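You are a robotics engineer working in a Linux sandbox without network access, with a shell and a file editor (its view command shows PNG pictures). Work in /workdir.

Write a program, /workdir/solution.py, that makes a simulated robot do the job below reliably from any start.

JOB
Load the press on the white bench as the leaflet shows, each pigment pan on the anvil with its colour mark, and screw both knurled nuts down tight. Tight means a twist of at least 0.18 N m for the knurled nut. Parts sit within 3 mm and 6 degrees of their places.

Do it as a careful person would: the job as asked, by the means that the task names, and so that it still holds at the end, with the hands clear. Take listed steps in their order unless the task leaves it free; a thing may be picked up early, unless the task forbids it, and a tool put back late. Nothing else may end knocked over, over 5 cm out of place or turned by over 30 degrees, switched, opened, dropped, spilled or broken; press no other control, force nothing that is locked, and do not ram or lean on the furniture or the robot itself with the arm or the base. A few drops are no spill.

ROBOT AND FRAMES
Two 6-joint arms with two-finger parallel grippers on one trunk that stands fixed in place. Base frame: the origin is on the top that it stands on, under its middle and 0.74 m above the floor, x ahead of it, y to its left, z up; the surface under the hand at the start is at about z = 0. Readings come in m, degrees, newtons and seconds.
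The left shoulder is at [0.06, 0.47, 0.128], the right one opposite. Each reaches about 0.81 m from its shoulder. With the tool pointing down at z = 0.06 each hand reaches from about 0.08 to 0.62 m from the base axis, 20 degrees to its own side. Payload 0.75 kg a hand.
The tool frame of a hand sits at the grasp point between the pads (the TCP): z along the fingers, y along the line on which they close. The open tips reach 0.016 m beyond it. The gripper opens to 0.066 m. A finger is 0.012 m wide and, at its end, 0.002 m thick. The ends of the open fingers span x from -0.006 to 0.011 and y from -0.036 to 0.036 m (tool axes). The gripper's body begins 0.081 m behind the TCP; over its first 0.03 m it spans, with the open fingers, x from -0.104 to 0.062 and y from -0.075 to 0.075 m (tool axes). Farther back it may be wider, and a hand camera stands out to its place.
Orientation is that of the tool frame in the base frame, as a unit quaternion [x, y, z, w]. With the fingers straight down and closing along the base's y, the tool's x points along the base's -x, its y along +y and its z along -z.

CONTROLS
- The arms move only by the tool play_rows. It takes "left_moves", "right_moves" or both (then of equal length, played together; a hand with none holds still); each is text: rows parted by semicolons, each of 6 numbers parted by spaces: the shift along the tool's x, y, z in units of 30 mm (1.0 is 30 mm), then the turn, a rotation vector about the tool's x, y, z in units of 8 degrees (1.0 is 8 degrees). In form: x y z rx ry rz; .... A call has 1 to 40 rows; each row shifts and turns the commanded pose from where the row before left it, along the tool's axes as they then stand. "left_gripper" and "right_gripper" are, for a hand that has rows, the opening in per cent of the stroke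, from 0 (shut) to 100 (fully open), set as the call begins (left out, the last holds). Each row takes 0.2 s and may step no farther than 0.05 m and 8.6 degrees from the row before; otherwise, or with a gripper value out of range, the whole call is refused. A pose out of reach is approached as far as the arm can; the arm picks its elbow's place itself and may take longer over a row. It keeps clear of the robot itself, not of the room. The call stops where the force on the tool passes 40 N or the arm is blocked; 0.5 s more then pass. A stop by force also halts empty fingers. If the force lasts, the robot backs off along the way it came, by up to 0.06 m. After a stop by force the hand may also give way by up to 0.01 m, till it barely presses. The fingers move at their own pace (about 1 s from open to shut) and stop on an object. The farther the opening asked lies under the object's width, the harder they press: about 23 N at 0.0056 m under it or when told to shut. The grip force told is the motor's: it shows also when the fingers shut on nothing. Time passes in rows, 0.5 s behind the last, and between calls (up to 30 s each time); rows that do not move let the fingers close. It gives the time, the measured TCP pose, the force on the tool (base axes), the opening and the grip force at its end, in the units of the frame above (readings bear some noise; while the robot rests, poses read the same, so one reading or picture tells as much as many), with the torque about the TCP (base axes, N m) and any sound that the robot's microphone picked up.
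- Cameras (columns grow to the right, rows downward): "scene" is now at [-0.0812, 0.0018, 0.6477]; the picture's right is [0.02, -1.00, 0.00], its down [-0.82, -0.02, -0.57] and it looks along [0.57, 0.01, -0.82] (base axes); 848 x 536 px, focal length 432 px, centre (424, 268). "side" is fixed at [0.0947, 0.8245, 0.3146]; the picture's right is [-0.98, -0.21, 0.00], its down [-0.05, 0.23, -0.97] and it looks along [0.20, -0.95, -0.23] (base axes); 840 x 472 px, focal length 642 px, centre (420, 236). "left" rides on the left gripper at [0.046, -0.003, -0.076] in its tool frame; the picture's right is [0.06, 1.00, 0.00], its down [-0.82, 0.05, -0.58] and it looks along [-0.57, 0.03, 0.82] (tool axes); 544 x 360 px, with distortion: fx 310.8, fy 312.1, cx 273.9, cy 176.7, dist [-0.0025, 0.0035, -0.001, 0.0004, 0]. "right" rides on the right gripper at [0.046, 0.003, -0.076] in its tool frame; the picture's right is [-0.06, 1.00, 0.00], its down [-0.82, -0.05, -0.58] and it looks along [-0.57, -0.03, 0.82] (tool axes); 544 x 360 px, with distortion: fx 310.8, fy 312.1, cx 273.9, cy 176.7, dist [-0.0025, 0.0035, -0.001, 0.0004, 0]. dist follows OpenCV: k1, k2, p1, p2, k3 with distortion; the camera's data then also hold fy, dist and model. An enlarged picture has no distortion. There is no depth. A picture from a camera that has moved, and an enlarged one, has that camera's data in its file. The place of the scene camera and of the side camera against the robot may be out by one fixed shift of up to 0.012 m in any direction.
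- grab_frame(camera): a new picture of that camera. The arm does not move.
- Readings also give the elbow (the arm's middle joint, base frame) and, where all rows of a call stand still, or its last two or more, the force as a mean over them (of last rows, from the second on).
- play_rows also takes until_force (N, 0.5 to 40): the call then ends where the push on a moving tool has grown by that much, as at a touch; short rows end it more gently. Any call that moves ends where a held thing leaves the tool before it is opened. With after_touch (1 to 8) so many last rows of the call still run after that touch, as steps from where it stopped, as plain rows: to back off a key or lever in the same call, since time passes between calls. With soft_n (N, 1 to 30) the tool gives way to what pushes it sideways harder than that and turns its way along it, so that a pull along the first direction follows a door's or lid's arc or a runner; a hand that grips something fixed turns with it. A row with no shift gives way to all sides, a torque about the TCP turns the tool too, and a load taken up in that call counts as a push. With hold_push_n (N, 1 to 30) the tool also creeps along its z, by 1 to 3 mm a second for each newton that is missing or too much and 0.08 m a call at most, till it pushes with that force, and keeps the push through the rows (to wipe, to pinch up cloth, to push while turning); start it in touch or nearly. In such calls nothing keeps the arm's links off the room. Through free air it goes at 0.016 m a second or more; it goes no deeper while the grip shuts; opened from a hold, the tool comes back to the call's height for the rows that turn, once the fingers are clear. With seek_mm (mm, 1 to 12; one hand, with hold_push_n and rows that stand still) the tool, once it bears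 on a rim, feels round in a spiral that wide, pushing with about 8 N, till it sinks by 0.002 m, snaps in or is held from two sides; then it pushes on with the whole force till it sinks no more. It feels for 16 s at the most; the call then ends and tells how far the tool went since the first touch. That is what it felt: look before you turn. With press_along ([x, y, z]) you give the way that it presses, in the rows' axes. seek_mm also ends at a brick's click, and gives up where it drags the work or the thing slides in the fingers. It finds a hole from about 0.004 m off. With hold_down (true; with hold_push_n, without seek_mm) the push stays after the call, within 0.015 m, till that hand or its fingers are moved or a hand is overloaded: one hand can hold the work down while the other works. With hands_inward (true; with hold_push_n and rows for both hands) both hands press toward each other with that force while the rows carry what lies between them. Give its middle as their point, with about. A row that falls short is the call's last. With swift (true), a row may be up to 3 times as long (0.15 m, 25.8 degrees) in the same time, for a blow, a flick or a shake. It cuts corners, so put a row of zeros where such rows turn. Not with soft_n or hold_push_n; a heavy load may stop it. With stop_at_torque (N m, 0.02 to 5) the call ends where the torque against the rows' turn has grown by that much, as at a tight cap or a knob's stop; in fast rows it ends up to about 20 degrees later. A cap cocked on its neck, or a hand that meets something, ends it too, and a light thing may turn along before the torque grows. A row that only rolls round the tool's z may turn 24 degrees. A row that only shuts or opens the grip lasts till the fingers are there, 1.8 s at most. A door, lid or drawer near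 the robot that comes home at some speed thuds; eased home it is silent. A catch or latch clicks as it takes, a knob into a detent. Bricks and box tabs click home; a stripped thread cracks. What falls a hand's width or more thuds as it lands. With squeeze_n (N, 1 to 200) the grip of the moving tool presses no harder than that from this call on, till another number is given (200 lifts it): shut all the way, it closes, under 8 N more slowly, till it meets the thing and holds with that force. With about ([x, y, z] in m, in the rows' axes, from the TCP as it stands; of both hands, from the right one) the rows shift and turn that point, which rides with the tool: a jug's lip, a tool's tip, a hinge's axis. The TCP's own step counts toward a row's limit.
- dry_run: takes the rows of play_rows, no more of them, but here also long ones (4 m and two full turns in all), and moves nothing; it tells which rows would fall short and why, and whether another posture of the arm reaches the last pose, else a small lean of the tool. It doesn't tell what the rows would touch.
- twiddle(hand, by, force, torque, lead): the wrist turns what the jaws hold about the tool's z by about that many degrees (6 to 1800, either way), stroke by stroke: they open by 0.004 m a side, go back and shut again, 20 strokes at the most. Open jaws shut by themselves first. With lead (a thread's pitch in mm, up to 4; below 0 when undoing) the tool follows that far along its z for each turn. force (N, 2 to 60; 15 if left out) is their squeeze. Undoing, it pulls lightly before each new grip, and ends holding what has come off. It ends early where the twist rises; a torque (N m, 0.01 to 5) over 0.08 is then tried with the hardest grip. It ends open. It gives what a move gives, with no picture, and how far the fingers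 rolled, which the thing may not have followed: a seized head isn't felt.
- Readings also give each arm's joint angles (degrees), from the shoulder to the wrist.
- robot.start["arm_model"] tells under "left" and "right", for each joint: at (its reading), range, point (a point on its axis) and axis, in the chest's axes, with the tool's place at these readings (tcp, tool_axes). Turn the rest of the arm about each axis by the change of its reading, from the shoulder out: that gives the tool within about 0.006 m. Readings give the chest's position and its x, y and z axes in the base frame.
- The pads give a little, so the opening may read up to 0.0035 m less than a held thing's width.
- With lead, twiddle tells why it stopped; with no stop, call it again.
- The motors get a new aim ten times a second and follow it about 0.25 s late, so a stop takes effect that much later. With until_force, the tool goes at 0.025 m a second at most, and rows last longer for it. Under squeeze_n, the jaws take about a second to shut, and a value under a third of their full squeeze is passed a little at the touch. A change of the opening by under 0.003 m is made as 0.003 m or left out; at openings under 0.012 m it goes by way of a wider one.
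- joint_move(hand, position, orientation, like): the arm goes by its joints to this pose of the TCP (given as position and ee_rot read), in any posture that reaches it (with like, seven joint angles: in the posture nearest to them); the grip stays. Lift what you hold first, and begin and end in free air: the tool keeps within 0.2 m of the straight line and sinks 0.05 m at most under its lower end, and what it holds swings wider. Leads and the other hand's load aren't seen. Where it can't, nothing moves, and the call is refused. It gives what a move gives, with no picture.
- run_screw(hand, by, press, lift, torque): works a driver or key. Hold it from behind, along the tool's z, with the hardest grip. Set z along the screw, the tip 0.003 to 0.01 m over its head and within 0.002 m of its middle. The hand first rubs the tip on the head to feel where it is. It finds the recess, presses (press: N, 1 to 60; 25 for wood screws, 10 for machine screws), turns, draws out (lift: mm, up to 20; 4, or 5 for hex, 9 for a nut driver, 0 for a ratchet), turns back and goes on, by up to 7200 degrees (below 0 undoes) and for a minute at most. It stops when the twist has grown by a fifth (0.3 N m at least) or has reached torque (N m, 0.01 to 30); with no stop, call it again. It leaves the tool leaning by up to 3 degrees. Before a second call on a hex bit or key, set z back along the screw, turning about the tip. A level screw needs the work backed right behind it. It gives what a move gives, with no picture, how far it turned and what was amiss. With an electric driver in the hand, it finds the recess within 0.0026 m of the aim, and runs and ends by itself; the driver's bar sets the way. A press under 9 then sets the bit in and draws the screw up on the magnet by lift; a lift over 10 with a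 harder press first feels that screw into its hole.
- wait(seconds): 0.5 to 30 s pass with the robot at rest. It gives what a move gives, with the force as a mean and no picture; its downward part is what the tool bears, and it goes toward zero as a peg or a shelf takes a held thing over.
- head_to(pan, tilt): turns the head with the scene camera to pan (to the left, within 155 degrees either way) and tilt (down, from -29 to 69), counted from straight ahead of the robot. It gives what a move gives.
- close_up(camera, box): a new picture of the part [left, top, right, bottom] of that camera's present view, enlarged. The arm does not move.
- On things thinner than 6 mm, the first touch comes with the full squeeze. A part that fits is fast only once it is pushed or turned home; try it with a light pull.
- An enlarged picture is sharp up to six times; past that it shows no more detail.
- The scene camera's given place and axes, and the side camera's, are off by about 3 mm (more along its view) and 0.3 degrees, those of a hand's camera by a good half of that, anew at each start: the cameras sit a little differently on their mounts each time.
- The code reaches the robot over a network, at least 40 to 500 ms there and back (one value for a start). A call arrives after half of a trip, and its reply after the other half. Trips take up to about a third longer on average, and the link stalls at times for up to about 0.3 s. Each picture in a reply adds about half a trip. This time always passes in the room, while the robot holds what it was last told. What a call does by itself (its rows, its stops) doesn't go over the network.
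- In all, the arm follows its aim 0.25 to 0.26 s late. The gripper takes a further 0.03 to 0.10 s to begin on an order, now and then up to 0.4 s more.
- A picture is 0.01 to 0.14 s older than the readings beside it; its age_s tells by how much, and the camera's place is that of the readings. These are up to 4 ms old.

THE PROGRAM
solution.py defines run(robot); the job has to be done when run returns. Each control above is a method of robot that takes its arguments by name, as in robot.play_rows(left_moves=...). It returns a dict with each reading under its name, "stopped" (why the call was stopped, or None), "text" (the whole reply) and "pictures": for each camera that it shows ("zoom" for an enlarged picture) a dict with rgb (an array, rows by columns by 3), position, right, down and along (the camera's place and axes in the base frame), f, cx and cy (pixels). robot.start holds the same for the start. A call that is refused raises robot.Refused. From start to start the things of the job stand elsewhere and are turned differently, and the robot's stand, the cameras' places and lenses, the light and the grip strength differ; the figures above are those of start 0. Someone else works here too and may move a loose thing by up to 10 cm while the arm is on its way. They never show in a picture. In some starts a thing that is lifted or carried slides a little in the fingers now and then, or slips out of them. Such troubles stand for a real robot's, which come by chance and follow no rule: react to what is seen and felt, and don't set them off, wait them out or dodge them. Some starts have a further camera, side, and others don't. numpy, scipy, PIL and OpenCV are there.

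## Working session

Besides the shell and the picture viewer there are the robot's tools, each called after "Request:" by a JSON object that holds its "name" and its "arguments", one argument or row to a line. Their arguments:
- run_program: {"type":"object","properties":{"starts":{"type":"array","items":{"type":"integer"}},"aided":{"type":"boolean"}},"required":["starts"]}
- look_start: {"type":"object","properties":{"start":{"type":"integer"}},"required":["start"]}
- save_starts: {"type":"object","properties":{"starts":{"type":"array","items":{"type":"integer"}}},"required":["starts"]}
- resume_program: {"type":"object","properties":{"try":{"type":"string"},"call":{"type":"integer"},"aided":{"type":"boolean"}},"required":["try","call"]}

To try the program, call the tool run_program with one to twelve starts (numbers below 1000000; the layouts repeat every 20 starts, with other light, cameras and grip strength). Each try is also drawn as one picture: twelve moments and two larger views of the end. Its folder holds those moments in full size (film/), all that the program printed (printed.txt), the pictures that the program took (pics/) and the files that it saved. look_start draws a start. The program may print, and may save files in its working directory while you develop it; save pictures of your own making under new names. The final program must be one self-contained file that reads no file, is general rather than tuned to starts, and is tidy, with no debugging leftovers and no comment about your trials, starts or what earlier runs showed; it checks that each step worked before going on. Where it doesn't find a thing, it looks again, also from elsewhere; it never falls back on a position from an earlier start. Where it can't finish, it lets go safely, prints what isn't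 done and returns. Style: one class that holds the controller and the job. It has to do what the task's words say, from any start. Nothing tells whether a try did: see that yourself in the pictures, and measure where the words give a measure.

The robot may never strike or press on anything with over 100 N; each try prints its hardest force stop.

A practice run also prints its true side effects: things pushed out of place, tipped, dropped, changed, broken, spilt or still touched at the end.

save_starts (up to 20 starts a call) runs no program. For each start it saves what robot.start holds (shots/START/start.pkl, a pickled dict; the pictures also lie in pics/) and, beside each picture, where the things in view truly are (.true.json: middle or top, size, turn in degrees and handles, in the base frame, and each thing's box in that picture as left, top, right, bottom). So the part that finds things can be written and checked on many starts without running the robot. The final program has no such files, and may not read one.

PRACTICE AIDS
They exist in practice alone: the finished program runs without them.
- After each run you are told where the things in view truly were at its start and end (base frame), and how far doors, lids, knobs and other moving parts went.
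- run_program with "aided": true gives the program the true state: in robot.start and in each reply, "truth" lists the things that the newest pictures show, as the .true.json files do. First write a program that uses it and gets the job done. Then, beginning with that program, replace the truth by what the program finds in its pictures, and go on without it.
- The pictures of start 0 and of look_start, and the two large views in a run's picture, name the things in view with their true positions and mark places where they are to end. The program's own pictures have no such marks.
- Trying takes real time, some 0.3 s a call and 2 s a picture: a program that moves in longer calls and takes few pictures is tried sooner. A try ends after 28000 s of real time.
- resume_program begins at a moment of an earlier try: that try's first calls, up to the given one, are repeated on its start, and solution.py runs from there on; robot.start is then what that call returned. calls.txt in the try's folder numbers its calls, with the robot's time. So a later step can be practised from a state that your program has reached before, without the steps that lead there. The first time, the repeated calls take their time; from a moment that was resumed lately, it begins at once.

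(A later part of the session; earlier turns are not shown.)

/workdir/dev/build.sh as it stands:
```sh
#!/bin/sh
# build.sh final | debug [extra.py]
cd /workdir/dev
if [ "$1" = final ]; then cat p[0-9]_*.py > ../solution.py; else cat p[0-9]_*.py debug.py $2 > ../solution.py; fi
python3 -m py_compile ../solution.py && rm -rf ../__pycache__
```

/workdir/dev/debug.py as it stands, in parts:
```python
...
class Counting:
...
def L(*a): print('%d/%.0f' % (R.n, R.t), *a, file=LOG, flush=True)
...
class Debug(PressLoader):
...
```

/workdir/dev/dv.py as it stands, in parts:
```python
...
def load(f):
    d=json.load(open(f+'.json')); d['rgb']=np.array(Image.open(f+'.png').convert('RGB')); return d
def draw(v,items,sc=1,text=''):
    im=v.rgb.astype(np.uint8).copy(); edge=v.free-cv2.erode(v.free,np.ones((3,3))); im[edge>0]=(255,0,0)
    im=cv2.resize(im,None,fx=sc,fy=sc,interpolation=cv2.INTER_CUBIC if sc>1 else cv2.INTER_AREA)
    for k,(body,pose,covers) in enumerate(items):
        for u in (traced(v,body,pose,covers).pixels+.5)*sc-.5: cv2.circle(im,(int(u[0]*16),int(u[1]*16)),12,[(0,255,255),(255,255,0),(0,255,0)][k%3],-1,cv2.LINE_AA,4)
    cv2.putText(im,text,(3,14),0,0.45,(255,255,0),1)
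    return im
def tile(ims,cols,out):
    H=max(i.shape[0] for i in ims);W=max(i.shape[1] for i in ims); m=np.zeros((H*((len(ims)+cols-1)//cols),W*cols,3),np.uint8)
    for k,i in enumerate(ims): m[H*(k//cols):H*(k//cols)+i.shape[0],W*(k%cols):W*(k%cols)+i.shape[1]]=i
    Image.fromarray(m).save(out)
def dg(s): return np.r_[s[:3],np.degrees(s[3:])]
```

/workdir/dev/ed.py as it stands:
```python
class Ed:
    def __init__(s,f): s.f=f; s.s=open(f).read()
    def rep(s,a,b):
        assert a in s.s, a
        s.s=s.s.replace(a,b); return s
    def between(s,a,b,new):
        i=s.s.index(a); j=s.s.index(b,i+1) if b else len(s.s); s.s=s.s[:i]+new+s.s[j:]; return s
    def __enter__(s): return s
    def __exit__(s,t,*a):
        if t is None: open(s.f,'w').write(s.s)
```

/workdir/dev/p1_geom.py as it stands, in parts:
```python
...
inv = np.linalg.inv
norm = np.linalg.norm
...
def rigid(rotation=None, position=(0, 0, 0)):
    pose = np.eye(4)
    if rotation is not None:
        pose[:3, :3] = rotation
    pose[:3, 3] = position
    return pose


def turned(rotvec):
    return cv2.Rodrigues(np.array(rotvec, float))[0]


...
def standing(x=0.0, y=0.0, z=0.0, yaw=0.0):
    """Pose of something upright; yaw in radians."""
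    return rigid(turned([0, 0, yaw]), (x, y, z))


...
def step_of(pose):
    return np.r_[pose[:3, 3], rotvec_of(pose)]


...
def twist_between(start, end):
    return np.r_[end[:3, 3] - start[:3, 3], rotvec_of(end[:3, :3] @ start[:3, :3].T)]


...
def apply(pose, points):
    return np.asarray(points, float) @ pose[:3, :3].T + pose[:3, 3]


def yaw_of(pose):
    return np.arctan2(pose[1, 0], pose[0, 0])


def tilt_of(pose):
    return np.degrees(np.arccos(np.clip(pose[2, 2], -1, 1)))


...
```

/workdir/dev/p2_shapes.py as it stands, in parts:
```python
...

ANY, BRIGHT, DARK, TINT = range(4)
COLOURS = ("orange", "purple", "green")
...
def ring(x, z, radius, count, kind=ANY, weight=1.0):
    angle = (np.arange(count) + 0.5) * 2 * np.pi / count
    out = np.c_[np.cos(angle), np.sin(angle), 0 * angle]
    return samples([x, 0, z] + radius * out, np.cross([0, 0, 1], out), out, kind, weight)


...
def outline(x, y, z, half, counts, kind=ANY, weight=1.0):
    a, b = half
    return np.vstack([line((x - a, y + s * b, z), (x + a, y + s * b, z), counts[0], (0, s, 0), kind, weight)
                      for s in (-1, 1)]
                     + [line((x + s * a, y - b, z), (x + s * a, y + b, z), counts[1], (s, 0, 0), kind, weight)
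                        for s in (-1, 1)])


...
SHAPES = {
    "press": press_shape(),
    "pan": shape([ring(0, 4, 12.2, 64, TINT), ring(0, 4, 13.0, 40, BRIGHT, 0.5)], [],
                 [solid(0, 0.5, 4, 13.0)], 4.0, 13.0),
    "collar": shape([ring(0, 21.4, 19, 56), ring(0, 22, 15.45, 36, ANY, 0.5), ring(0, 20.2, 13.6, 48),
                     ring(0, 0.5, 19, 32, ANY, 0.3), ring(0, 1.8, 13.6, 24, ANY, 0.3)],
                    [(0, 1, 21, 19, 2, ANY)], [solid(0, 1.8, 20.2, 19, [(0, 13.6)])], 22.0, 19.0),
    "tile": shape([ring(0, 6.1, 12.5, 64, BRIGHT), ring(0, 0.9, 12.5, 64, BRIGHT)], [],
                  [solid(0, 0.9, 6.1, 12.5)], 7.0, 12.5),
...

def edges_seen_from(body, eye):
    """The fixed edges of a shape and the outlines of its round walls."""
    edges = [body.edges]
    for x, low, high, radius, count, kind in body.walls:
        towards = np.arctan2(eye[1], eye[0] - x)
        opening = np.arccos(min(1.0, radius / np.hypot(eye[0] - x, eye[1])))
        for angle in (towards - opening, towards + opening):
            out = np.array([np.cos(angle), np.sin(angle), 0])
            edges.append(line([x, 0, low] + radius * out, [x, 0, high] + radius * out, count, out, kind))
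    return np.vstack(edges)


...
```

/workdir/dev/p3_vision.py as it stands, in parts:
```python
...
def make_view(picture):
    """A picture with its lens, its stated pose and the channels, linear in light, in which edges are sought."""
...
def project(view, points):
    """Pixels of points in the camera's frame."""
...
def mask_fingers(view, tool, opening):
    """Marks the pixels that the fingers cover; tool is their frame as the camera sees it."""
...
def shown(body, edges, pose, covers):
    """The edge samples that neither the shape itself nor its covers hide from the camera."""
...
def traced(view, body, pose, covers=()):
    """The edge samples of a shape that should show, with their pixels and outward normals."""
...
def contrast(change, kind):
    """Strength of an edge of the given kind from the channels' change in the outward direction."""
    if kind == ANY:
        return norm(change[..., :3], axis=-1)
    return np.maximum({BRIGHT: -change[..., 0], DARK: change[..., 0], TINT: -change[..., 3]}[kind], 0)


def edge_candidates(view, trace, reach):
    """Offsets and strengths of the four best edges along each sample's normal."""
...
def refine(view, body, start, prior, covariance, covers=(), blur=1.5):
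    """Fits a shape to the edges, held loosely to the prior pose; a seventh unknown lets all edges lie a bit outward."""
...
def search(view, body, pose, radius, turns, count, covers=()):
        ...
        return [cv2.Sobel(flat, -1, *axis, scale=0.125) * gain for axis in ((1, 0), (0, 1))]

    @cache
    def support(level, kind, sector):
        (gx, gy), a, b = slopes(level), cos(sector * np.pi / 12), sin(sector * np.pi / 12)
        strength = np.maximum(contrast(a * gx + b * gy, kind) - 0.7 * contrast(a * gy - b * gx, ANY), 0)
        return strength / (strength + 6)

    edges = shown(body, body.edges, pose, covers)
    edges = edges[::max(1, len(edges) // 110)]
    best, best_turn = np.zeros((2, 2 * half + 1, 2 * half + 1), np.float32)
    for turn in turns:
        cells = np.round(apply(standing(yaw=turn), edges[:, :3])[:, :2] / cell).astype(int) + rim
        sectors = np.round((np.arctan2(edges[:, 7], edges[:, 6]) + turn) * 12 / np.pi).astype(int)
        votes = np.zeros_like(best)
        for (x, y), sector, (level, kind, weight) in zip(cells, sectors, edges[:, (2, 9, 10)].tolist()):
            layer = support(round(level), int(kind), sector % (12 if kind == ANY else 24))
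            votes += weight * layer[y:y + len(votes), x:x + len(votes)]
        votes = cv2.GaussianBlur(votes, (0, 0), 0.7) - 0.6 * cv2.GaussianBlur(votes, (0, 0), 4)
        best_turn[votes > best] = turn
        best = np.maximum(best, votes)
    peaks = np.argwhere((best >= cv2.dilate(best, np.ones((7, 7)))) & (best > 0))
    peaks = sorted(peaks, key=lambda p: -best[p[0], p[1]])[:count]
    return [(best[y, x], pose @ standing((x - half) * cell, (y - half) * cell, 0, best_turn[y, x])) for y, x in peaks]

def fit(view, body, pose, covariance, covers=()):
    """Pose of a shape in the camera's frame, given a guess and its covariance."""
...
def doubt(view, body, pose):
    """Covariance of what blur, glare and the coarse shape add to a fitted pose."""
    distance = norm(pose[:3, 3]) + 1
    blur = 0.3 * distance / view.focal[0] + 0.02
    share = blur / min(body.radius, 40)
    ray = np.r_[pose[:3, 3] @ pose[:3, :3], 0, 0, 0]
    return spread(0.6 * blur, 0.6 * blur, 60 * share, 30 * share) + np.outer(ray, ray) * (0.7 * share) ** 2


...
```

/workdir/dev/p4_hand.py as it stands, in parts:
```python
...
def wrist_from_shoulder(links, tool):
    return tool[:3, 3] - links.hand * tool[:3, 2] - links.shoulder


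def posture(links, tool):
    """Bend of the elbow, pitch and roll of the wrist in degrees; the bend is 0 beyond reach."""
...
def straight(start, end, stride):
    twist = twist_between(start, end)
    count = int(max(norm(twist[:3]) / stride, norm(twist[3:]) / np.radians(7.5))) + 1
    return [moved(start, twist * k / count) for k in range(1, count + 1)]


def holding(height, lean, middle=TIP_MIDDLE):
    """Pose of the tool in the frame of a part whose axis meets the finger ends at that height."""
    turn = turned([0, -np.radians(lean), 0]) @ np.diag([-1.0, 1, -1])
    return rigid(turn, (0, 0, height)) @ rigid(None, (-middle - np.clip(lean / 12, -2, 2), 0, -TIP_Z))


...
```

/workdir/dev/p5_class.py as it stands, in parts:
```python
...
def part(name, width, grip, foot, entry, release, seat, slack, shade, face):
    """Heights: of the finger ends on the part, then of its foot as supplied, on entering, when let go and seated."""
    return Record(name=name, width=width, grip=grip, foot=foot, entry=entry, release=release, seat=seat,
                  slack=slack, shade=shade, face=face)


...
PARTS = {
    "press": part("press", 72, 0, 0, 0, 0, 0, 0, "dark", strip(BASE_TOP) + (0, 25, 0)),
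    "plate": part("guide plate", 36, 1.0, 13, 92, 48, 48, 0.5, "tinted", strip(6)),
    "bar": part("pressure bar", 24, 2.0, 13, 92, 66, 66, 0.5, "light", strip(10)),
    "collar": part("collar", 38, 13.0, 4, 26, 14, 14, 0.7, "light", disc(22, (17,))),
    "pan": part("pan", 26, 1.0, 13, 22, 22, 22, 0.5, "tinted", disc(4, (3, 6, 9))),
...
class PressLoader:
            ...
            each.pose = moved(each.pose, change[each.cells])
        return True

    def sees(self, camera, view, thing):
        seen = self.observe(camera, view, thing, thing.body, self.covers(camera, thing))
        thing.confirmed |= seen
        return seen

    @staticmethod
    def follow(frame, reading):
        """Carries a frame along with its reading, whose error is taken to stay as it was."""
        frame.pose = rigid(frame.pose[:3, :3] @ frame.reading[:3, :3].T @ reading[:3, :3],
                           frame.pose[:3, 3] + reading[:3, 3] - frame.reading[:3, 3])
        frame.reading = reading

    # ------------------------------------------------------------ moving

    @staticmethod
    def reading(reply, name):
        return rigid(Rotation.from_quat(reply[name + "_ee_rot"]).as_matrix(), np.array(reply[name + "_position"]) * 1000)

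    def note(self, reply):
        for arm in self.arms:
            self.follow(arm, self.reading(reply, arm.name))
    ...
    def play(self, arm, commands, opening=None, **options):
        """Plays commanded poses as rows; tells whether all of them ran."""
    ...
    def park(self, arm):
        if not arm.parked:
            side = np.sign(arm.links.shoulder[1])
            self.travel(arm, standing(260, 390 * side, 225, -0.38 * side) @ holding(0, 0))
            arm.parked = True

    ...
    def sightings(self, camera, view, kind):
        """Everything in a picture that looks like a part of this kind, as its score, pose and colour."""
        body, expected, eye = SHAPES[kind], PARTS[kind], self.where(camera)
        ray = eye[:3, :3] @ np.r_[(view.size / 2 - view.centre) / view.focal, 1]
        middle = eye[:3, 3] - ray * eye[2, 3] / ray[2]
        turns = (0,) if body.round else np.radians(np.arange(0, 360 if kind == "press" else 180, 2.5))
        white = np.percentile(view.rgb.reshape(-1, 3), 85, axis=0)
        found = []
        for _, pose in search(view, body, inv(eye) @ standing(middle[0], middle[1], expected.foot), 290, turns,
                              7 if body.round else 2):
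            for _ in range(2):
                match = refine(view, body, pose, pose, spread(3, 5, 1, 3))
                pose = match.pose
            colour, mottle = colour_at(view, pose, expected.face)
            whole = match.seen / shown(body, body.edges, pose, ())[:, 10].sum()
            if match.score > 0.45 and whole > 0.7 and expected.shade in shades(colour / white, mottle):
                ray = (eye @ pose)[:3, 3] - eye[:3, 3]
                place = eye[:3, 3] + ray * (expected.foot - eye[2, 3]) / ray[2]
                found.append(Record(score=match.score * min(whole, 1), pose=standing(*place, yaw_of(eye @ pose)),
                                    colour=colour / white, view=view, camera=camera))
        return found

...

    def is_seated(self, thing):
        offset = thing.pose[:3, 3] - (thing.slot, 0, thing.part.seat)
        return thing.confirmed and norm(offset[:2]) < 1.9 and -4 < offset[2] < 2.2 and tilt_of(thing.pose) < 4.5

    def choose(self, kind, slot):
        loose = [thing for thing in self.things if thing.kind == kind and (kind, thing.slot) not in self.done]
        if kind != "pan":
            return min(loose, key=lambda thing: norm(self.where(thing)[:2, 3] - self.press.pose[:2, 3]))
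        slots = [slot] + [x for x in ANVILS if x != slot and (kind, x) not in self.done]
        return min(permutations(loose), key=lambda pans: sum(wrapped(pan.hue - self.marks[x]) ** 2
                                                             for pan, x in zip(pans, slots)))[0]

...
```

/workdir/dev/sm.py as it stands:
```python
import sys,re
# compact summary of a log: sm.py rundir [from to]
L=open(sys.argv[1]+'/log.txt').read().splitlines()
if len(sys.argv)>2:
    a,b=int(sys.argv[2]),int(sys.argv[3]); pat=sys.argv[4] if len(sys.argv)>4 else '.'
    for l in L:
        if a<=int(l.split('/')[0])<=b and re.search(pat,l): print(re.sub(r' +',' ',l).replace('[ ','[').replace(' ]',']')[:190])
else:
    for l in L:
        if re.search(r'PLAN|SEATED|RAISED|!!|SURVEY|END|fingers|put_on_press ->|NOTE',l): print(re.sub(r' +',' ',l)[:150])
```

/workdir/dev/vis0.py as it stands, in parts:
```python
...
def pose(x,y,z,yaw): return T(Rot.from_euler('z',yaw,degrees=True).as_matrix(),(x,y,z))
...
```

View /tmp/m.png

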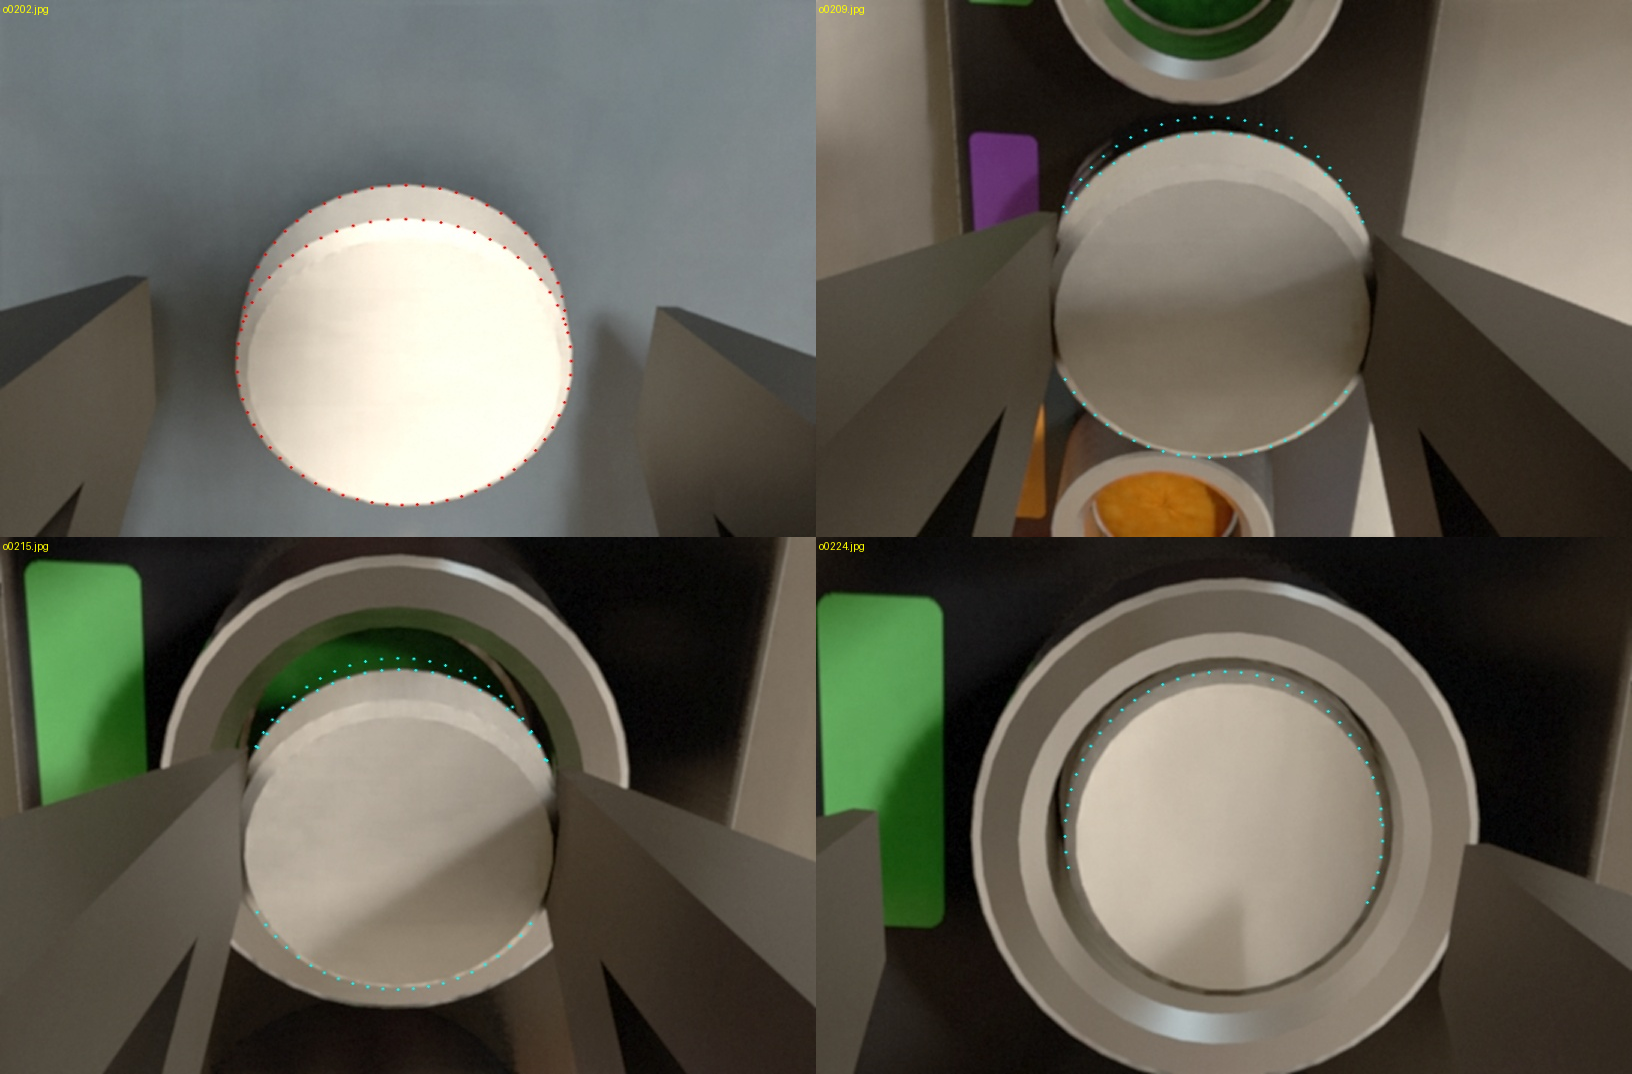

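```bash
cd /workdir/dev; python3 - <<'E'
from ed import Ed
with Ed('p2_shapes.py') as e:
    e.rep("ANY, BRIGHT, DARK, TINT = range(4)","ANY, BRIGHT, DARK, TINT, OUTLINE = range(5)")
    e.rep("[ring(0, 6.1, 12.5, 64, BRIGHT), ring(0, 0.9, 12.5, 64, BRIGHT)]","[ring(0, 6.1, 12.5, 64, OUTLINE), ring(0, 0.9, 12.5, 64), ring(0, 7, 11.6, 48, ANY, 0.4)]")
    e.rep('''    """The fixed edges of a shape and the outlines of its round walls."""
    edges = [body.edges]
''','''    """The fixed edges of a shape and the outlines of its round walls."""
    facing = ((eye - body.edges[:, :3]) * body.edges[:, 6:9]).sum(1) > 0
    edges = [body.edges[~facing | (body.edges[:, 9] != OUTLINE)]]
''')
with Ed('p3_vision.py') as e:
    e.rep("    if kind == ANY:\n        return norm","    if kind in (ANY, OUTLINE):\n        return norm")
    e.rep("sector % (12 if kind == ANY else 24)","sector % (12 if kind in (ANY, OUTLINE) else 24)")
    e.rep("edges = shown(body, body.edges, pose, covers)\n    edges = edges[::","edges = shown(body, level_edges(body, inv(pose)[:3, 3]), pose, covers)\n    edges = edges[::")
with Ed('p2_shapes.py') as e:
    e.rep('''def edges_seen_from(body, eye):
    """The fixed edges of a shape and the outlines of its round walls."""
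    facing = ((eye - body.edges[:, :3]) * body.edges[:, 6:9]).sum(1) > 0
    edges = [body.edges[~facing | (body.edges[:, 9] != OUTLINE)]]
''','''def level_edges(body, eye):
    """The fixed edges of a shape; some count only where they are part of its outline."""
    facing = ((eye - body.edges[:, :3]) * body.edges[:, 6:9]).sum(1) > 0
    return body.edges[~facing | (body.edges[:, 9] != OUTLINE)]


def edges_seen_from(body, eye):
    """The fixed edges of a shape and the outlines of its round walls."""
    edges = [level_edges(body, eye)]
''')
with Ed('p5_class.py') as e:
    e.rep("shown(body, body.edges, pose, ())[:, 10].sum()","shown(body, level_edges(body, inv(pose)[:3, 3]), pose, ())[:, 10].sum()")
    e.rep("and tilt_of(thing.pose) < 4.5","and tilt_of(thing.pose) < (12 if thing.kind == \"tile\" else 4.5)")
E
cat > rp.py <<'E'
# replay observations: rp.py RUN kind [from to [draw]]
from dv import *
def pictures(run):
    pics=[f[:-4] for f in sorted(glob.glob(run+'/pics/*.png')) if '/000_' not in f]
    calls=[int(l.split()[0]) for l in open(run+'/calls.txt') if 'grab_frame' in l or 'close_up' in l]
    return dict(zip(calls[::-1],pics[::-1]))
def view_of(P,o):
    v=make_view(load(P[o['n']]))
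    if o['tool'] is not None and o['kind']!='fingers': mask_fingers(v,o['tool'],o['opening'])
    return v
if __name__=='__main__':
    run,kind=sys.argv[1:3]; a,b=(int(sys.argv[3]),int(sys.argv[4])) if len(sys.argv)>3 else (0,9999)
    P=pictures(run); ims=[]
    for o in pickle.load(open(run+'/obs.pkl','rb')):
        if o['kind']==kind and a<=o['n']<=b and o['tool'] is not None and o['score']>0.2:
            v=view_of(P,o); cov=[(SHAPES[k],p) for k,p in o['covers']]
            f=fit(v,SHAPES[kind],o['guess'],o['cov'],cov)
            print(o['n'],'z' if v.focal[0]>450 else 'w','held' if o['held'] else '','%.2f->%.2f/%d/%.0f'%(o['score'],f.score,f.seen,f.surprise),dg(step_of(inv(o['guess'])@f.pose)).round(1),'old',dg(step_of(inv(o['guess'])@o['pose'])).round(1))
            ims.append(draw(v,[(SHAPES[kind],f.pose,cov)],1.1,str(o['n'])))
    if len(sys.argv)>5: tile(ims[-6:],3,'/tmp/m.png')
E
python3 rp.py ../runs/013_start5 tile 195 230 d;  python3 offline.py 0 | grep -v '^  ' | cut -c1-520
```

```text
199 w  0.84->0.75/87/28 [ 1.5  2.1 -2.3 -1.2  7.1  0.2] old [  2.5   2.2  -3.5   1.1 -10.3  -0.5]
202 z  0.84->0.78/87/68 [ 2.4  0.7  4.6 -0.   7.   0.3] old [ 2.4  0.7  4.5 -0.   6.9  0.3]
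203 w  0.83->0.72/87/26 [3.2 0.9 3.5 0.3 4.  0.2] old [3.  0.9 4.  0.1 4.9 0.1]
209 z held 0.56->0.85/58/7 [ 0.   0.1  0.5 -0.5  3.5  0. ] old [-0.4 -0.2  0.9 -1.1 -6.5 -0.1]
215 z held 0.50->0.75/58/80 [ 0.2  0.2  0.   0.3  9.3 -0.1] old [ 0.5  0.2 -0.7  0.9 -3.4  0.5]
224 z  0.63->0.69/73/4 [-0.   1.1  2.6 -0.3  2.5  0. ] old [ 1.9  1.6 -1.7  6.8 -7.  -0.1]
0 20.2s [('press', [296, -32, 0]), ('plate', [385, -321, 13]), ('bar', [454, -320, 13]), ('collar', [348, 314, 4]), ('collar', [329, 171, 4]), ('collar', [339, 242, 4]), ('pan', [258, 252, 13]), ('pan', [249, 181, 13]), ('pan', [268, 324, 13]), ('plunger', [269, -383, 4]), ('plunger', [268, -323, 4]), ('plunger', [267, -263, 4]), ('tile', [428, 304, 10]), ('tile', [409, 160, 10]), ('tile', [419, 232, 10]), ('nut', [322, -362, 4]), ('nut', [320, -282, 4])] [-5.04 -2.28  7.73  0.21 -0.28 -0.01]
```

View /tmp/m.png

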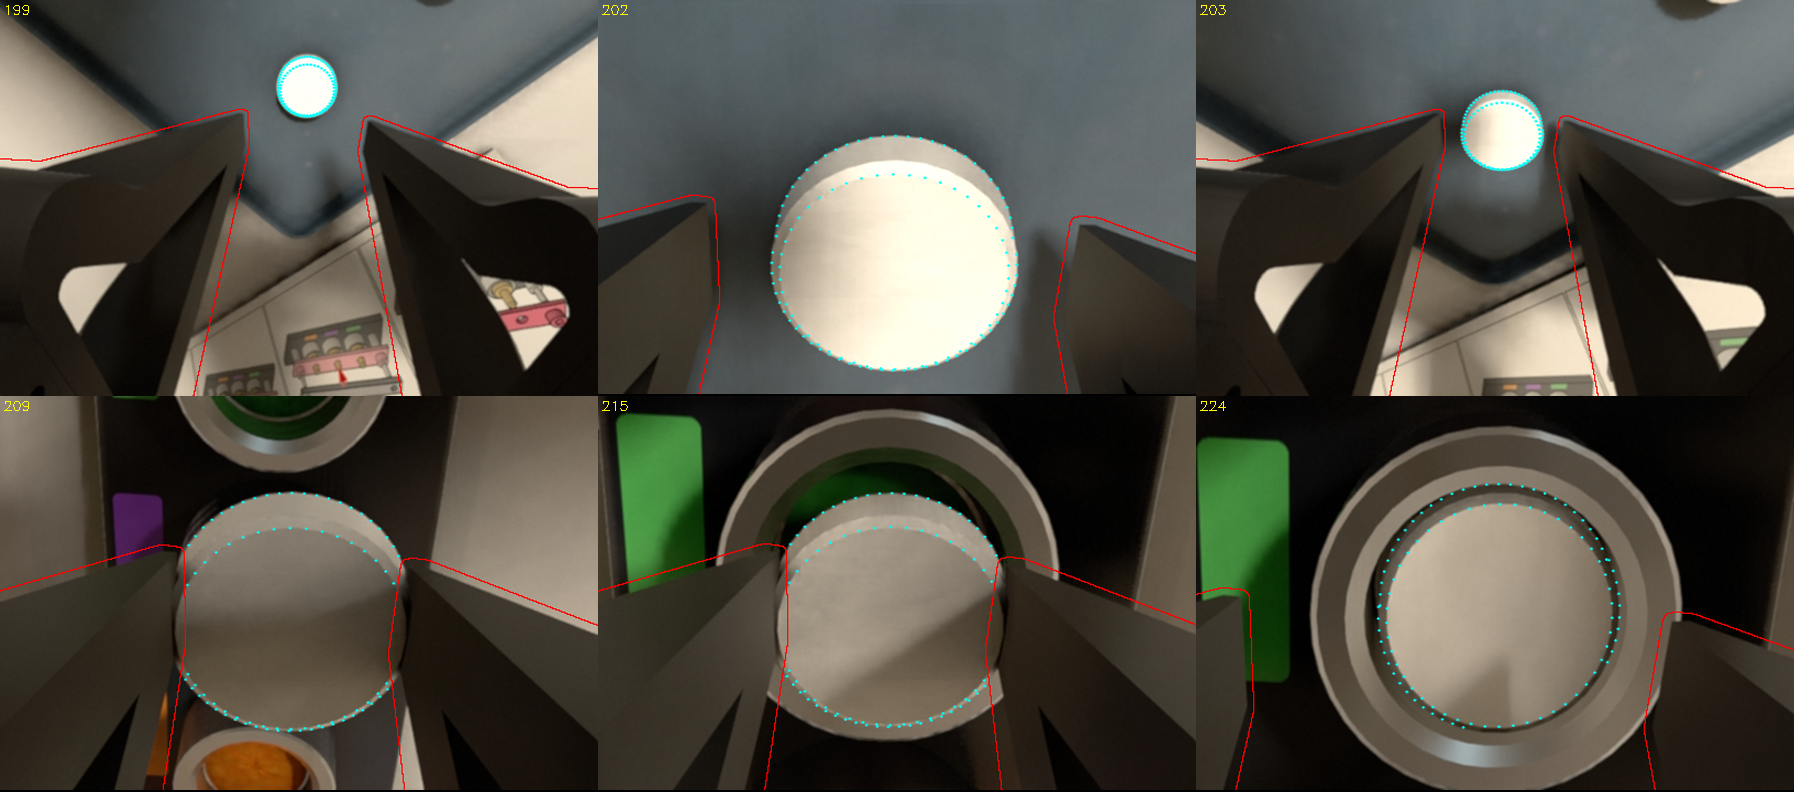

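```bash
cd /workdir/dev; python3 - <<'E'
from ed import Ed
with Ed('p3_vision.py') as e:
    e.rep("60 * share, 30 * share)","(200 if body.round else 50) * share, 30 * share)")
with Ed('p5_class.py') as e:
    e.between("    def is_seated","    def choose",'''    @staticmethod
    def is_seated(thing):
        """A tile lies half hidden in its collar, where it is either down or far from it."""
        offset, leeway = thing.pose[:3, 3] - (thing.slot, 0, thing.part.seat), 2.0 if thing.kind == "tile" else 1.0
        return (thing.confirmed and norm(offset[:2]) < 1.9 * leeway and -4 < offset[2] < 2.2 * leeway
                and tilt_of(thing.pose) < 5 * leeway)

''')
E
cat > res.sh <<'E'
#!/bin/sh
# res.sh RUN CALL [extra.py]
cd /workdir/dev; echo "RESUME = '/workdir/runs/$1/state$(printf %04d $2).pkl'" > /tmp/extra.py; [ -n "$3" ] && cat $3 >> /tmp/extra.py; ./build.sh debug /tmp/extra.py
E
chmod +x res.sh; ./res.sh 013_start5 197
```

```text
(no output)
```

Request:
{"name": "resume_program", "arguments": {
  "try": "runs/013_start5",
  "call": 197
}}

```text
start 5: the program ran to its end; ended at 872 s after 256 calls; force stops 0; side effects: none; picture: runs/014_start5/film.png
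truly, at the start (base frame, m): three pan press middle [0.22, 0.0, 0.046], turned -17.0 degrees; pan of loose green pigment middle [0.266, 0.186, 0.015], turned -88.0 degrees; die collar middle [0.342, 0.332, 0.015], turned -88.0 degrees; pressing tile middle [0.422, 0.335, 0.014], turned -88.0 degrees; brass plunger middle [0.262, -0.19, 0.021], turned -90.0 degrees; pan of loose purple pigment middle [0.262, 0.33, 0.015], turned -88.0 degrees; die collar middle [0.344, 0.26, 0.015], turned -88.0 degrees; pressing tile middle [0.424, 0.263, 0.014], turned -88.0 degrees; brass plunger middle [0.262, -0.25, 0.021], turned -90.0 degrees; pan of loose orange pigment middle [0.264, 0.258, 0.015], turned -88.0 degrees; die collar middle [0.346, 0.188, 0.015], turned -88.0 degrees; pressing tile middle [0.426, 0.191, 0.014], turned -88.0 degrees; brass plunger middle [0.262, -0.31, 0.021], turned -90.0 degrees; guide plate middle [0.379, -0.25, 0.022], turned -90.0 degrees; pressure bar middle [0.447, -0.25, 0.018], turned -90.0 degrees; knurled nut middle [0.315, -0.21, 0.012], turned -90.0 degrees
truly, at the end (base frame, m): three pan press middle [0.22, 0.0, 0.046], turned -17.0 degrees; pan of loose green pigment middle [0.175, 0.015, 0.024], turned 121.0 degrees; die collar middle [0.266, -0.014, 0.025], turned -75.0 degrees; pressing tile middle [0.267, -0.015, 0.03], turned -88.0 degrees; brass plunger middle [0.174, 0.016, 0.049], turned 12.0 degrees; pan of loose purple pigment middle [0.221, -0.001, 0.024], turned -76.0 degrees; die collar middle [0.221, -0.001, 0.025], turned -45.0 degrees; pressing tile middle [0.222, -0.001, 0.029], turned -91.0 degrees; brass plunger middle [0.221, -0.002, 0.049], turned -138.0 degrees; pan of loose orange pigment middle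 [0.266, -0.014, 0.024], turned -75.0 degrees; die collar middle [0.174, 0.015, 0.025], turned -60.0 degrees; pressing tile middle [0.175, 0.015, 0.029], turned -62.0 degrees; brass plunger middle [0.262, -0.31, 0.021], turned -90.0 degrees; guide plate middle [0.379, -0.25, 0.022], turned -90.0 degrees; pressure bar middle [0.447, -0.25, 0.018], turned -90.0 degrees; knurled nut middle [0.315, -0.21, 0.012], turned -90.0 degrees
Not finished: the plunger does not sit
```

```bash
cd /workdir/dev; python3 sm.py ../runs/014_start5; python3 sm.py ../runs/014_start5 280 360 'see plunger|held|lower|RAISED' | head -40
```

```text
197/0 PLAN tile -48.0 left cost 0.3 lean 0 rest None 0.0s
220/430 put_on_press -> 1.2
224/433 SEATED tile True [ 1.6 0.1 -1.6] tilt 5.0
224/433 PLAN tile 0.0 left cost 0.1 lean 0 rest None 0.0s
251/489 put_on_press -> 1.1
255/492 SEATED tile True [ 1.5 -1.8 -1.4] tilt 6.4
255/492 PLAN tile 48.0 left cost 0.3 lean 0 rest None 0.0s
287/563 put_on_press -> 5.4
291/566 SEATED tile True [-0.5 -0.3 1.5] tilt 3.8
291/566 PLAN plunger -48.0 right cost 0.4 lean 0 rest None 0.1s
315/618 put_on_press -> 1.1
319/622 SEATED plunger True [-1.2 1.2 1.6] tilt 0.9
319/622 PLAN plunger 0.0 right cost 0.2 lean 0 rest None 0.0s
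349/686 put_on_press -> 0.2
353/690 SEATED plunger False [-0.8 1.3 2.2] tilt 0.8
353/690 PLAN plunger 0.0 left cost 0.2 lean 0 rest None 0.0s
384/756 put_on_press -> 1.1
388/760 SEATED plunger False [ 0.1 -0.6 3.5] tilt 0.8
388/760 PLAN plunger 0.0 left cost 0.2 lean 0 rest None 0.0s
413/803 put_on_press -> 1.6
417/807 SEATED plunger False [-0.4 0.3 3. ] tilt 0.8
417/807 PLAN plunger 0.0 left cost 0.2 lean 0 rest None 0.0s
449/867 put_on_press -> 1.2
453/872 SEATED plunger False [ 0.3 -0.7 3.3] tilt 0.8
453/872 END
284/559 lower 2.5
287/563 lower -> 5.4
294/578 see plunger ok 0.64/103/1 [0. -2.7 5. 2. -1.1 -0.2] sd [10.4 10.4 8.2 3.2 3.2 4.5]
294/578 see plunger NO 0.08/45/84 [7.5 19.5 0.6 0.3 0.1 5.7] sd [4. 2.1 3.3 2.1 2.1 4.3]
297/585 see plunger ok 0.76/100/2z [0.4 -1. -1.4 -0.4 0.1 -0.] sd [1.3 1.2 1.7 0.7 0.8 3.2]
303/599 see plunger ok 0.75/55/1z [-0.3 -0.3 0.5 0.1 -0.5 -0.] sd [0.8 0.6 0.8 1. 1.4 1.5]
303/599 held [0.6 -0.2 -1.6 0.2 -0.5 0.5]
309/608 see plunger ok 0.81/54/1z [-0.1 0.1 0.3 0.2 -0.3 -0.] sd [0.5 0.1 0.7 0.8 1.3 1.5]
309/608 held [0.7 -0.2 -1.9 0.2 -0.7 0.5]
312/614 lower 2.5
315/618 lower -> 1.1
318/622 see plunger ok 0.76/100/3 [1.7 -1.3 0.8 -0.3 -1.7 -0.] sd [1.5 1.5 1.5 3. 3. 1.]
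319/622 see plunger ok 0.83/100/25z [-1.2 0.2 1.3 0.1 0.2 -0.] sd [0.3 0.2 0.9 1.9 1.9 1.]
321/629 see plunger ok 0.56/106/2 [2.8 1.1 3.1 1.5 -3.6 -0.1] sd [6.1 6.1 5.2 1.6 1.6 3.5]
321/629 see plunger NO 0.01/28/43 [11.7 8. 5.1 -3.8 1.2 4.3] sd [2.6 2. 2.9 1.3 1.3 3.4]
324/636 see plunger ok 0.74/98/1z [-0.2 -1.2 -0. -0.4 0.1 0.] sd [1.2 1.2 1.7 0.7 0.7 3.2]
330/650 see plunger ok 0.77/54/0z [-0. -0.3 0.2 0.1 -0.3 -0.] sd [0.8 0.6 0.8 1. 1.4 1.5]
330/650 held [-0.1 -0.2 -1. 0.3 -0.3 0.3]
337/662 see plunger ok 0.75/55/1z [-0.3 0.1 0.8 0.2 -0.4 -0.] sd [0.5 0.1 0.7 0.8 1.3 1.5]
337/662 held [0.2 -0.1 -1.5 0.2 -0.6 0.3]
345/681 lower 2.5
349/686 lower -> 0.2
352/690 see plunger ok 0.73/100/7 [-0.7 1.7 4.6 0.1 -1.3 0.] sd [1.5 1.5 1.5 3. 3. 1.]
353/690 see plunger ok 0.76/100/2z [0.1 -0.1 -0.9 0.1 0. 0.] sd [0.3 0.2 0.9 1.9 1.9 1.]
356/703 see plunger ok 0.72/101/4 [-2.8 -0.2 4.7 -0.8 -0.4 0.] sd [2.7 2.7 1.8 1.1 1.1 1.5]
359/709 see plunger ok 0.76/92/3z [0.8 0.2 -2.5 -0.5 -0.4 -0.] sd [1. 0.9 1.5 1.1 1.1 1.5]
```

```bash
cd /workdir/dev; python3 sm.py ../runs/014_start5 268 289 'mv|held|settle|lower|err'; cat > cal.py <<'E'
# cal.py RUN kind : ring radius offsets of seated parts, against the press fit of the wide picture before
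from rp import *
run,kind=sys.argv[1:3]; P=pictures(run); O=pickle.load(open(run+'/obs.pkl','rb')); out=[]; ims=[]
for i,o in enumerate(O):
    if o['kind']=='press' and o['ok']: pr=o
    if o['kind']==kind and o['ok'] and not o['held'] and o['tool'] is not None and 'pr' in dir() and o['n']-pr['n']<=1:
        rel=inv(pr['pose'])@o['pose']
        if abs(rel[1,3])>4 or abs(rel[0,3])>100: continue
        v=view_of(P,o); body=SHAPES[kind]; cov=[(SHAPES[k],p) for k,p in o['covers']]
        seat=pr['pose']@standing(rel[0,3],rel[1,3],PARTS[kind].seat,yaw_of(rel))
        p=refine(v,body,seat,seat,np.diag(np.r_[1,1,1e-3,1e-5,1e-5,1e-5]**2),cov,1.0).pose
        E=body.edges; key=np.round(np.c_[np.hypot(E[:,0],E[:,1]),E[:,2]],2); row=[]; rings=sorted(set(map(tuple,key.tolist())))
        for r,h in rings:
            k=int(E[(key==(r,h)).all(1)][0,9]); b=Record(**{**body.__dict__,'edges':ring(0,h,r,120,k),'walls':[]})
            t=traced(v,b,p,cov)
            if len(t.points)<12: row+=[np.nan]*2; continue
            sc=v.focal[0]/t.depth; of,s=edge_candidates(v,t,np.ceil(0.8*sc)); good=s[:,0]>2.5
            d=((project(v,apply(p,t.points*(1+1/r,1+1/r,1)))-t.pixels)*t.normals).sum(1); dz=((project(v,apply(p,t.points+(0,0,1)))-t.pixels)*t.normals).sum(1)
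            if good.sum()<10: row+=[np.nan]*2; continue
            A=np.c_[d,dz][good]; y=of[good,0]; w=np.ones(len(y))
            for _ in range(8):
                x=np.linalg.solve(A.T@(A*w[:,None])+np.diag([1,20]),A.T@(w*y)); w=1/(1+((y-A@x)/0.7)**2)
            row+=list(x)
        z=v.focal[0]>450; print(o['n'],'z' if z else 'w',np.array(row),rel[:3,3])
        if z: out.append(row); ims.append(draw(v,[(body,p,cov)],1.6))
print(rings,np.nanmedian(out,0)); tile(ims[:2],2,'/tmp/m.png')
E
python3 cal.py ../runs/014_start5 plunger
```

```text
269/527 mv 5 z63.8 miss [-0.3 1. 0.6 0.1 -0.4 0.1] bias [3.1 1.9 0.7 0.4 -0.1 0.1] F [0.1 -1.3 -7.5] w23.9 post [95. 61. 3.]
270/533 mv 27 z136.8 miss [2.7 -1. 1. -0.2 0.4 0.] bias [0. 0. 0. 0. 0. 0.] F [1.8 -2.8 4.5] w23.9 post [45. 87. 49.]
271/533 held [0.6 0.1 -1.4 -0.4 -0.6 -0.2]
272/533 err [-3.4 7.2 0.6 2.4 -1.5 -0.1]
272/533 settle 3 3
273/537 mv 10 z86.7 miss [3.8 -1.2 1.5 -0.4 0.6 0.2] bias [0. 0. 0. 0. 0. 0.] F [-0.9 1.8 3.1] w23.9 post [50. 80. 48.]
274/539 mv 7 z86.7 miss [-0.5 -0.4 -0.5 0.1 -0.2 -0.] bias [3.5 -1. 1.4 -0.4 0.5 0.2] F [1.1 -2.3 5.4] w23.9 post [50. 80. 48.]
275/539 err [-3.1 6.7 -0. 2.6 -1.2 -0.1]
275/539 settle 1.0 1.2 4.0
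276/542 mv 8 z58.7 miss [-1. 0. -0.8 0.3 -0.2 0.] bias [3.5 -1. 1.4 -0.4 0.5 0.2] F [1.3 -2.1 5.7] w23.9 post [53. 75. 47.]
277/542 held [0.7 0.1 -1.5 -0.4 -0.7 -0.2]
278/542 err [-2.7 6.7 -0.5 2.7 -0.9 -0.3]
278/542 settle 0.7 1.2 2.0
279/545 mv 7 z57.1 miss [-2. 1. 0.2 -0. -0.3 -0.3] bias [3.5 -1. 1.4 -0.4 0.5 0.2] F [1. -0.2 3.4] w23.9 post [53. 75. 48.]
280/548 mv 7 z57.1 miss [-0.2 -1.6 5.1 -0.3 -0.1 0.] bias [1.6 -0.1 1.5 -0.4 0.3 -0.1] F [6.4 -13.7 6.5] w23.9 post [54. 74. 48.]
281/551 mv 7 z57.1 miss [-0.4 -0.4 1.6 -0.2 -0.1 -0.1] bias [1.4 -1.4 6.1 -0.7 0.2 -0.1] F [4.7 -8.9 3.5] w23.9 post [54. 75. 48.]
282/553 mv 7 z57.1 miss [-0.5 0.1 1.7 -0.1 -0. 0.] bias [1.2 -1.7 7.1 -0.8 0.1 -0.2] F [4.3 -7.7 2.8] w23.9 post [54. 75. 48.]
283/556 mv 7 z57.1 miss [0.8 -1.9 4.2 -0.5 -0.2 0.2] bias [0.9 -1.6 8.1 -0.9 0.1 -0.1] F [6.5 -14.1 1.1] w23.9 post [54. 75. 48.]
284/559 mv 7 z57.1 miss [0.6 0.4 -1.2 0.2 0. 0.1] bias [1.4 -2.6 10.6 -1.2 -0. 0.] F [4. -11. 2.7] w23.9 post [54. 75. 48.]
284/559 lower 2.5
285/560 mv 2 z55.8 miss [0.6 0.3 -2.4 0.2 0. 0.1] bias [1.6 -2.5 10.6 -1.1 -0. 0.1] F [2.8 -6. 1.5] w23.9 post [54. 75. 48.]
286/561 mv 2 z53.3 miss [0.5 0.9 -4.6 0.4 0. -0.2] bias [1.8 -2.4 10.6 -1. 0. 0.1] F [2.7 -6.5 1.7] w23.9 post [54. 74. 48.]
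287/563 mv 2 z50.8 miss [0.2 1.4 -6.2 0.4 0.1 -0.2] bias [2. -2.1 10.6 -0.9 0. 0.] F [2. -6.4 2.9] w23.9 post [54. 74. 48.]
287/563 lower -> 5.4
289/566 mv 4 z79.3 miss [-0.7 2.2 -5. -0.1 -0.1 -0.] bias [2. -2.1 10.6 -0.9 0. 0.] F [1.1 -1.2 -7.1] w35.7 post [50. 79. 48.]
318 w [ 0.01 -0.23  0.03 -0.22  0.2   0.03 -0.06  0.5 ] [-49.7    1.26  33.93]
319 z [-0.03 -0.04  0.09 -0.21 -0.01  0.11 -0.29  0.53] [-48.47   1.08  35.18]
352 w [ 0.08  0.26  0.12 -0.16  0.19 -0.07  0.25  0.14] [-1.47  1.13 37.76]
353 z [-0.01  0.04  0.21 -0.41  0.    0.04  0.13  0.3 ] [-0.87  1.28 35.34]
387 w [ 0.24  0.46  0.03 -0.12 -0.37  0.11  0.43  0.06] [-0.87 -0.65 39.95]
388 z [-0.03  0.15  0.17 -0.27  0.   -0.09  0.13 -0.03] [ 0.3  -0.75 36.04]
416 w [ 0.05 -0.04  0.15 -0.18 -0.02  0.06  0.5  -0.13] [-1.25 -0.14 39.19]
417 z [-0.05  0.16  0.29 -0.62  0.35 -0.21  0.12 -0.05] [-0.55  0.2  35.66]
452 w [ 0.04  0.22  0.13 -0.07 -0.22  0.04  0.45 -0.05] [-0.58 -0.99 39.07]
453 z [-0.03  0.21  0.2  -0.28  0.02  0.03  0.13 -0.06] [ 0.39 -1.   35.95]
[(4.0, 33.0), (6.0, 30.4), (12.5, 0.5), (12.5, 7.7)] [-0.03  0.15  0.2  -0.28  0.    0.03  0.13 -0.03]
```

View /tmp/m.png

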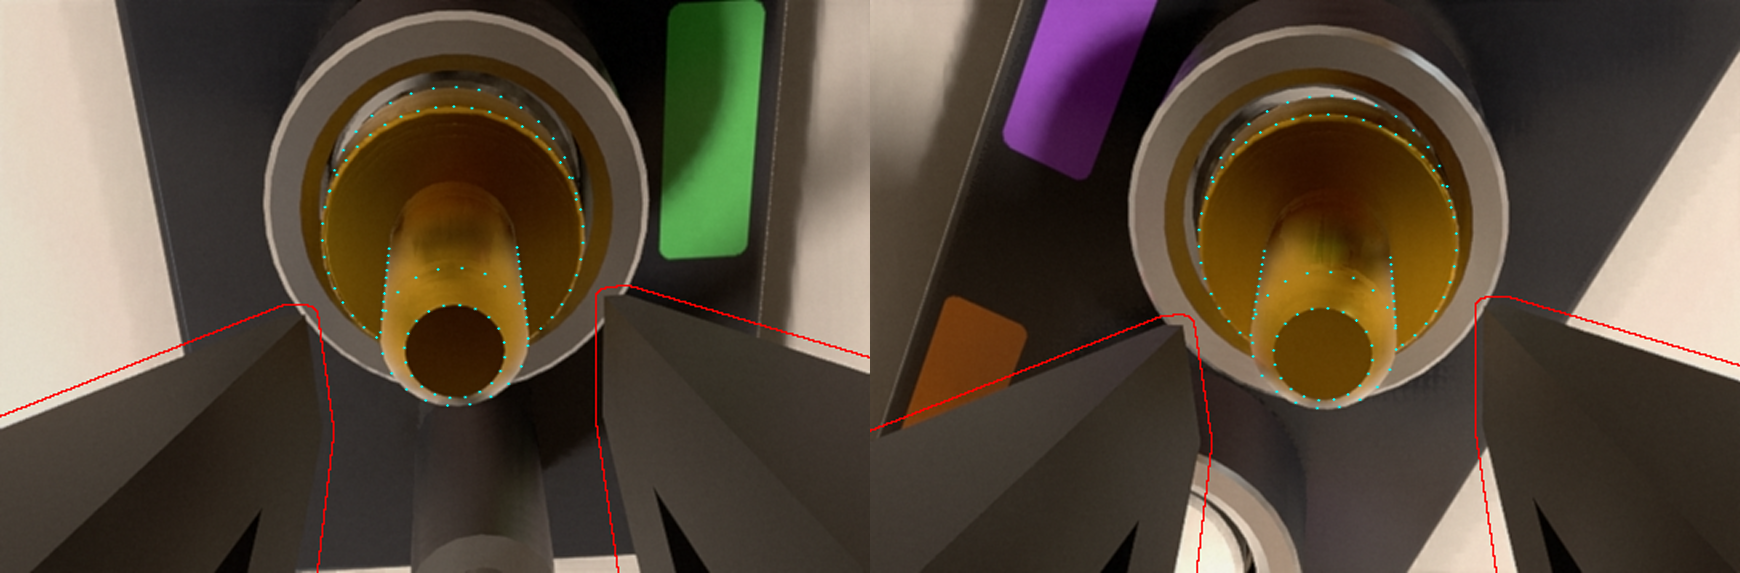

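```bash
cd /workdir/dev
cat > /tmp/x1.py <<'E'
def planar(links, tool):
    ray = wrist_from_shoulder(links, tool); bend = np.radians(posture(links, tool)[0]); r = norm(ray[:2]); out = ray * (1, 1, 0) / r
    s = np.arctan2(ray[2], r) + np.arctan2(links.fore * sin(bend), links.upper + links.fore * cos(bend))
    t = np.arctan2(tool[2, 2], tool[:3, 2] @ out)
    return np.degrees([np.arctan2(ray[1], ray[0]), s, -bend, t - (s - bend), np.arcsin(tool[:3, 2] @ np.cross([0, 0, 1], out))])
def swing(links, tool, d):
    ray = wrist_from_shoulder(links, tool); out = ray * (1, 1, 0) / norm(ray[:2]); ax = np.cross(out, [0, 0, 1]); s = np.radians(planar(links, tool)[1])
    pts = [links.shoulder, links.shoulder + links.upper * (out * cos(s) + np.array([0, 0, sin(s)])), links.shoulder + ray]
    for p, a in list(zip(pts, d[1:]))[::-1]:
        tool = rigid(None, p) @ rigid(turned(ax * np.radians(a))) @ rigid(None, -p) @ tool
    return rigid(None, links.shoulder) @ standing(yaw=np.radians(d[0])) @ rigid(None, -links.shoulder) @ tool
def run(robot):
    global R
    R = Counting(robot); d = Debug(R)
    for arm in d.arms: d.park(arm)
    for arm in d.arms:
        sd = np.sign(arm.links.shoulder[1])
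        for r in (280, 400, 480, 525):
            g = standing(60 + r * 0.8, sd * (470 - r * 0.6), 125, -sd * 0.64) @ holding(0, 0)
            d.play(arm, straight(arm.command, g, 30))
            for k in (1, -1, 1, -1):
                path = [swing(arm.links, g, k * a * np.array([1, 1, 1, -2])) for a in (2.5, 2.5, 2, 1.5, 1, 0.6, 0.3, 0, 0)]
                d.play(arm, path)
                L(arm.name, r, k, (planar(arm.links, g) - planar(arm.links, arm.reading)).round(2).tolist(), dg(twist_between(arm.reading, g)), np.array(R.last[arm.name + '_force']), '%.0f' % planar(arm.links, g)[2])
        d.park(arm)
E
./build.sh debug /tmp/x1.py
```

```text
(no output)
```

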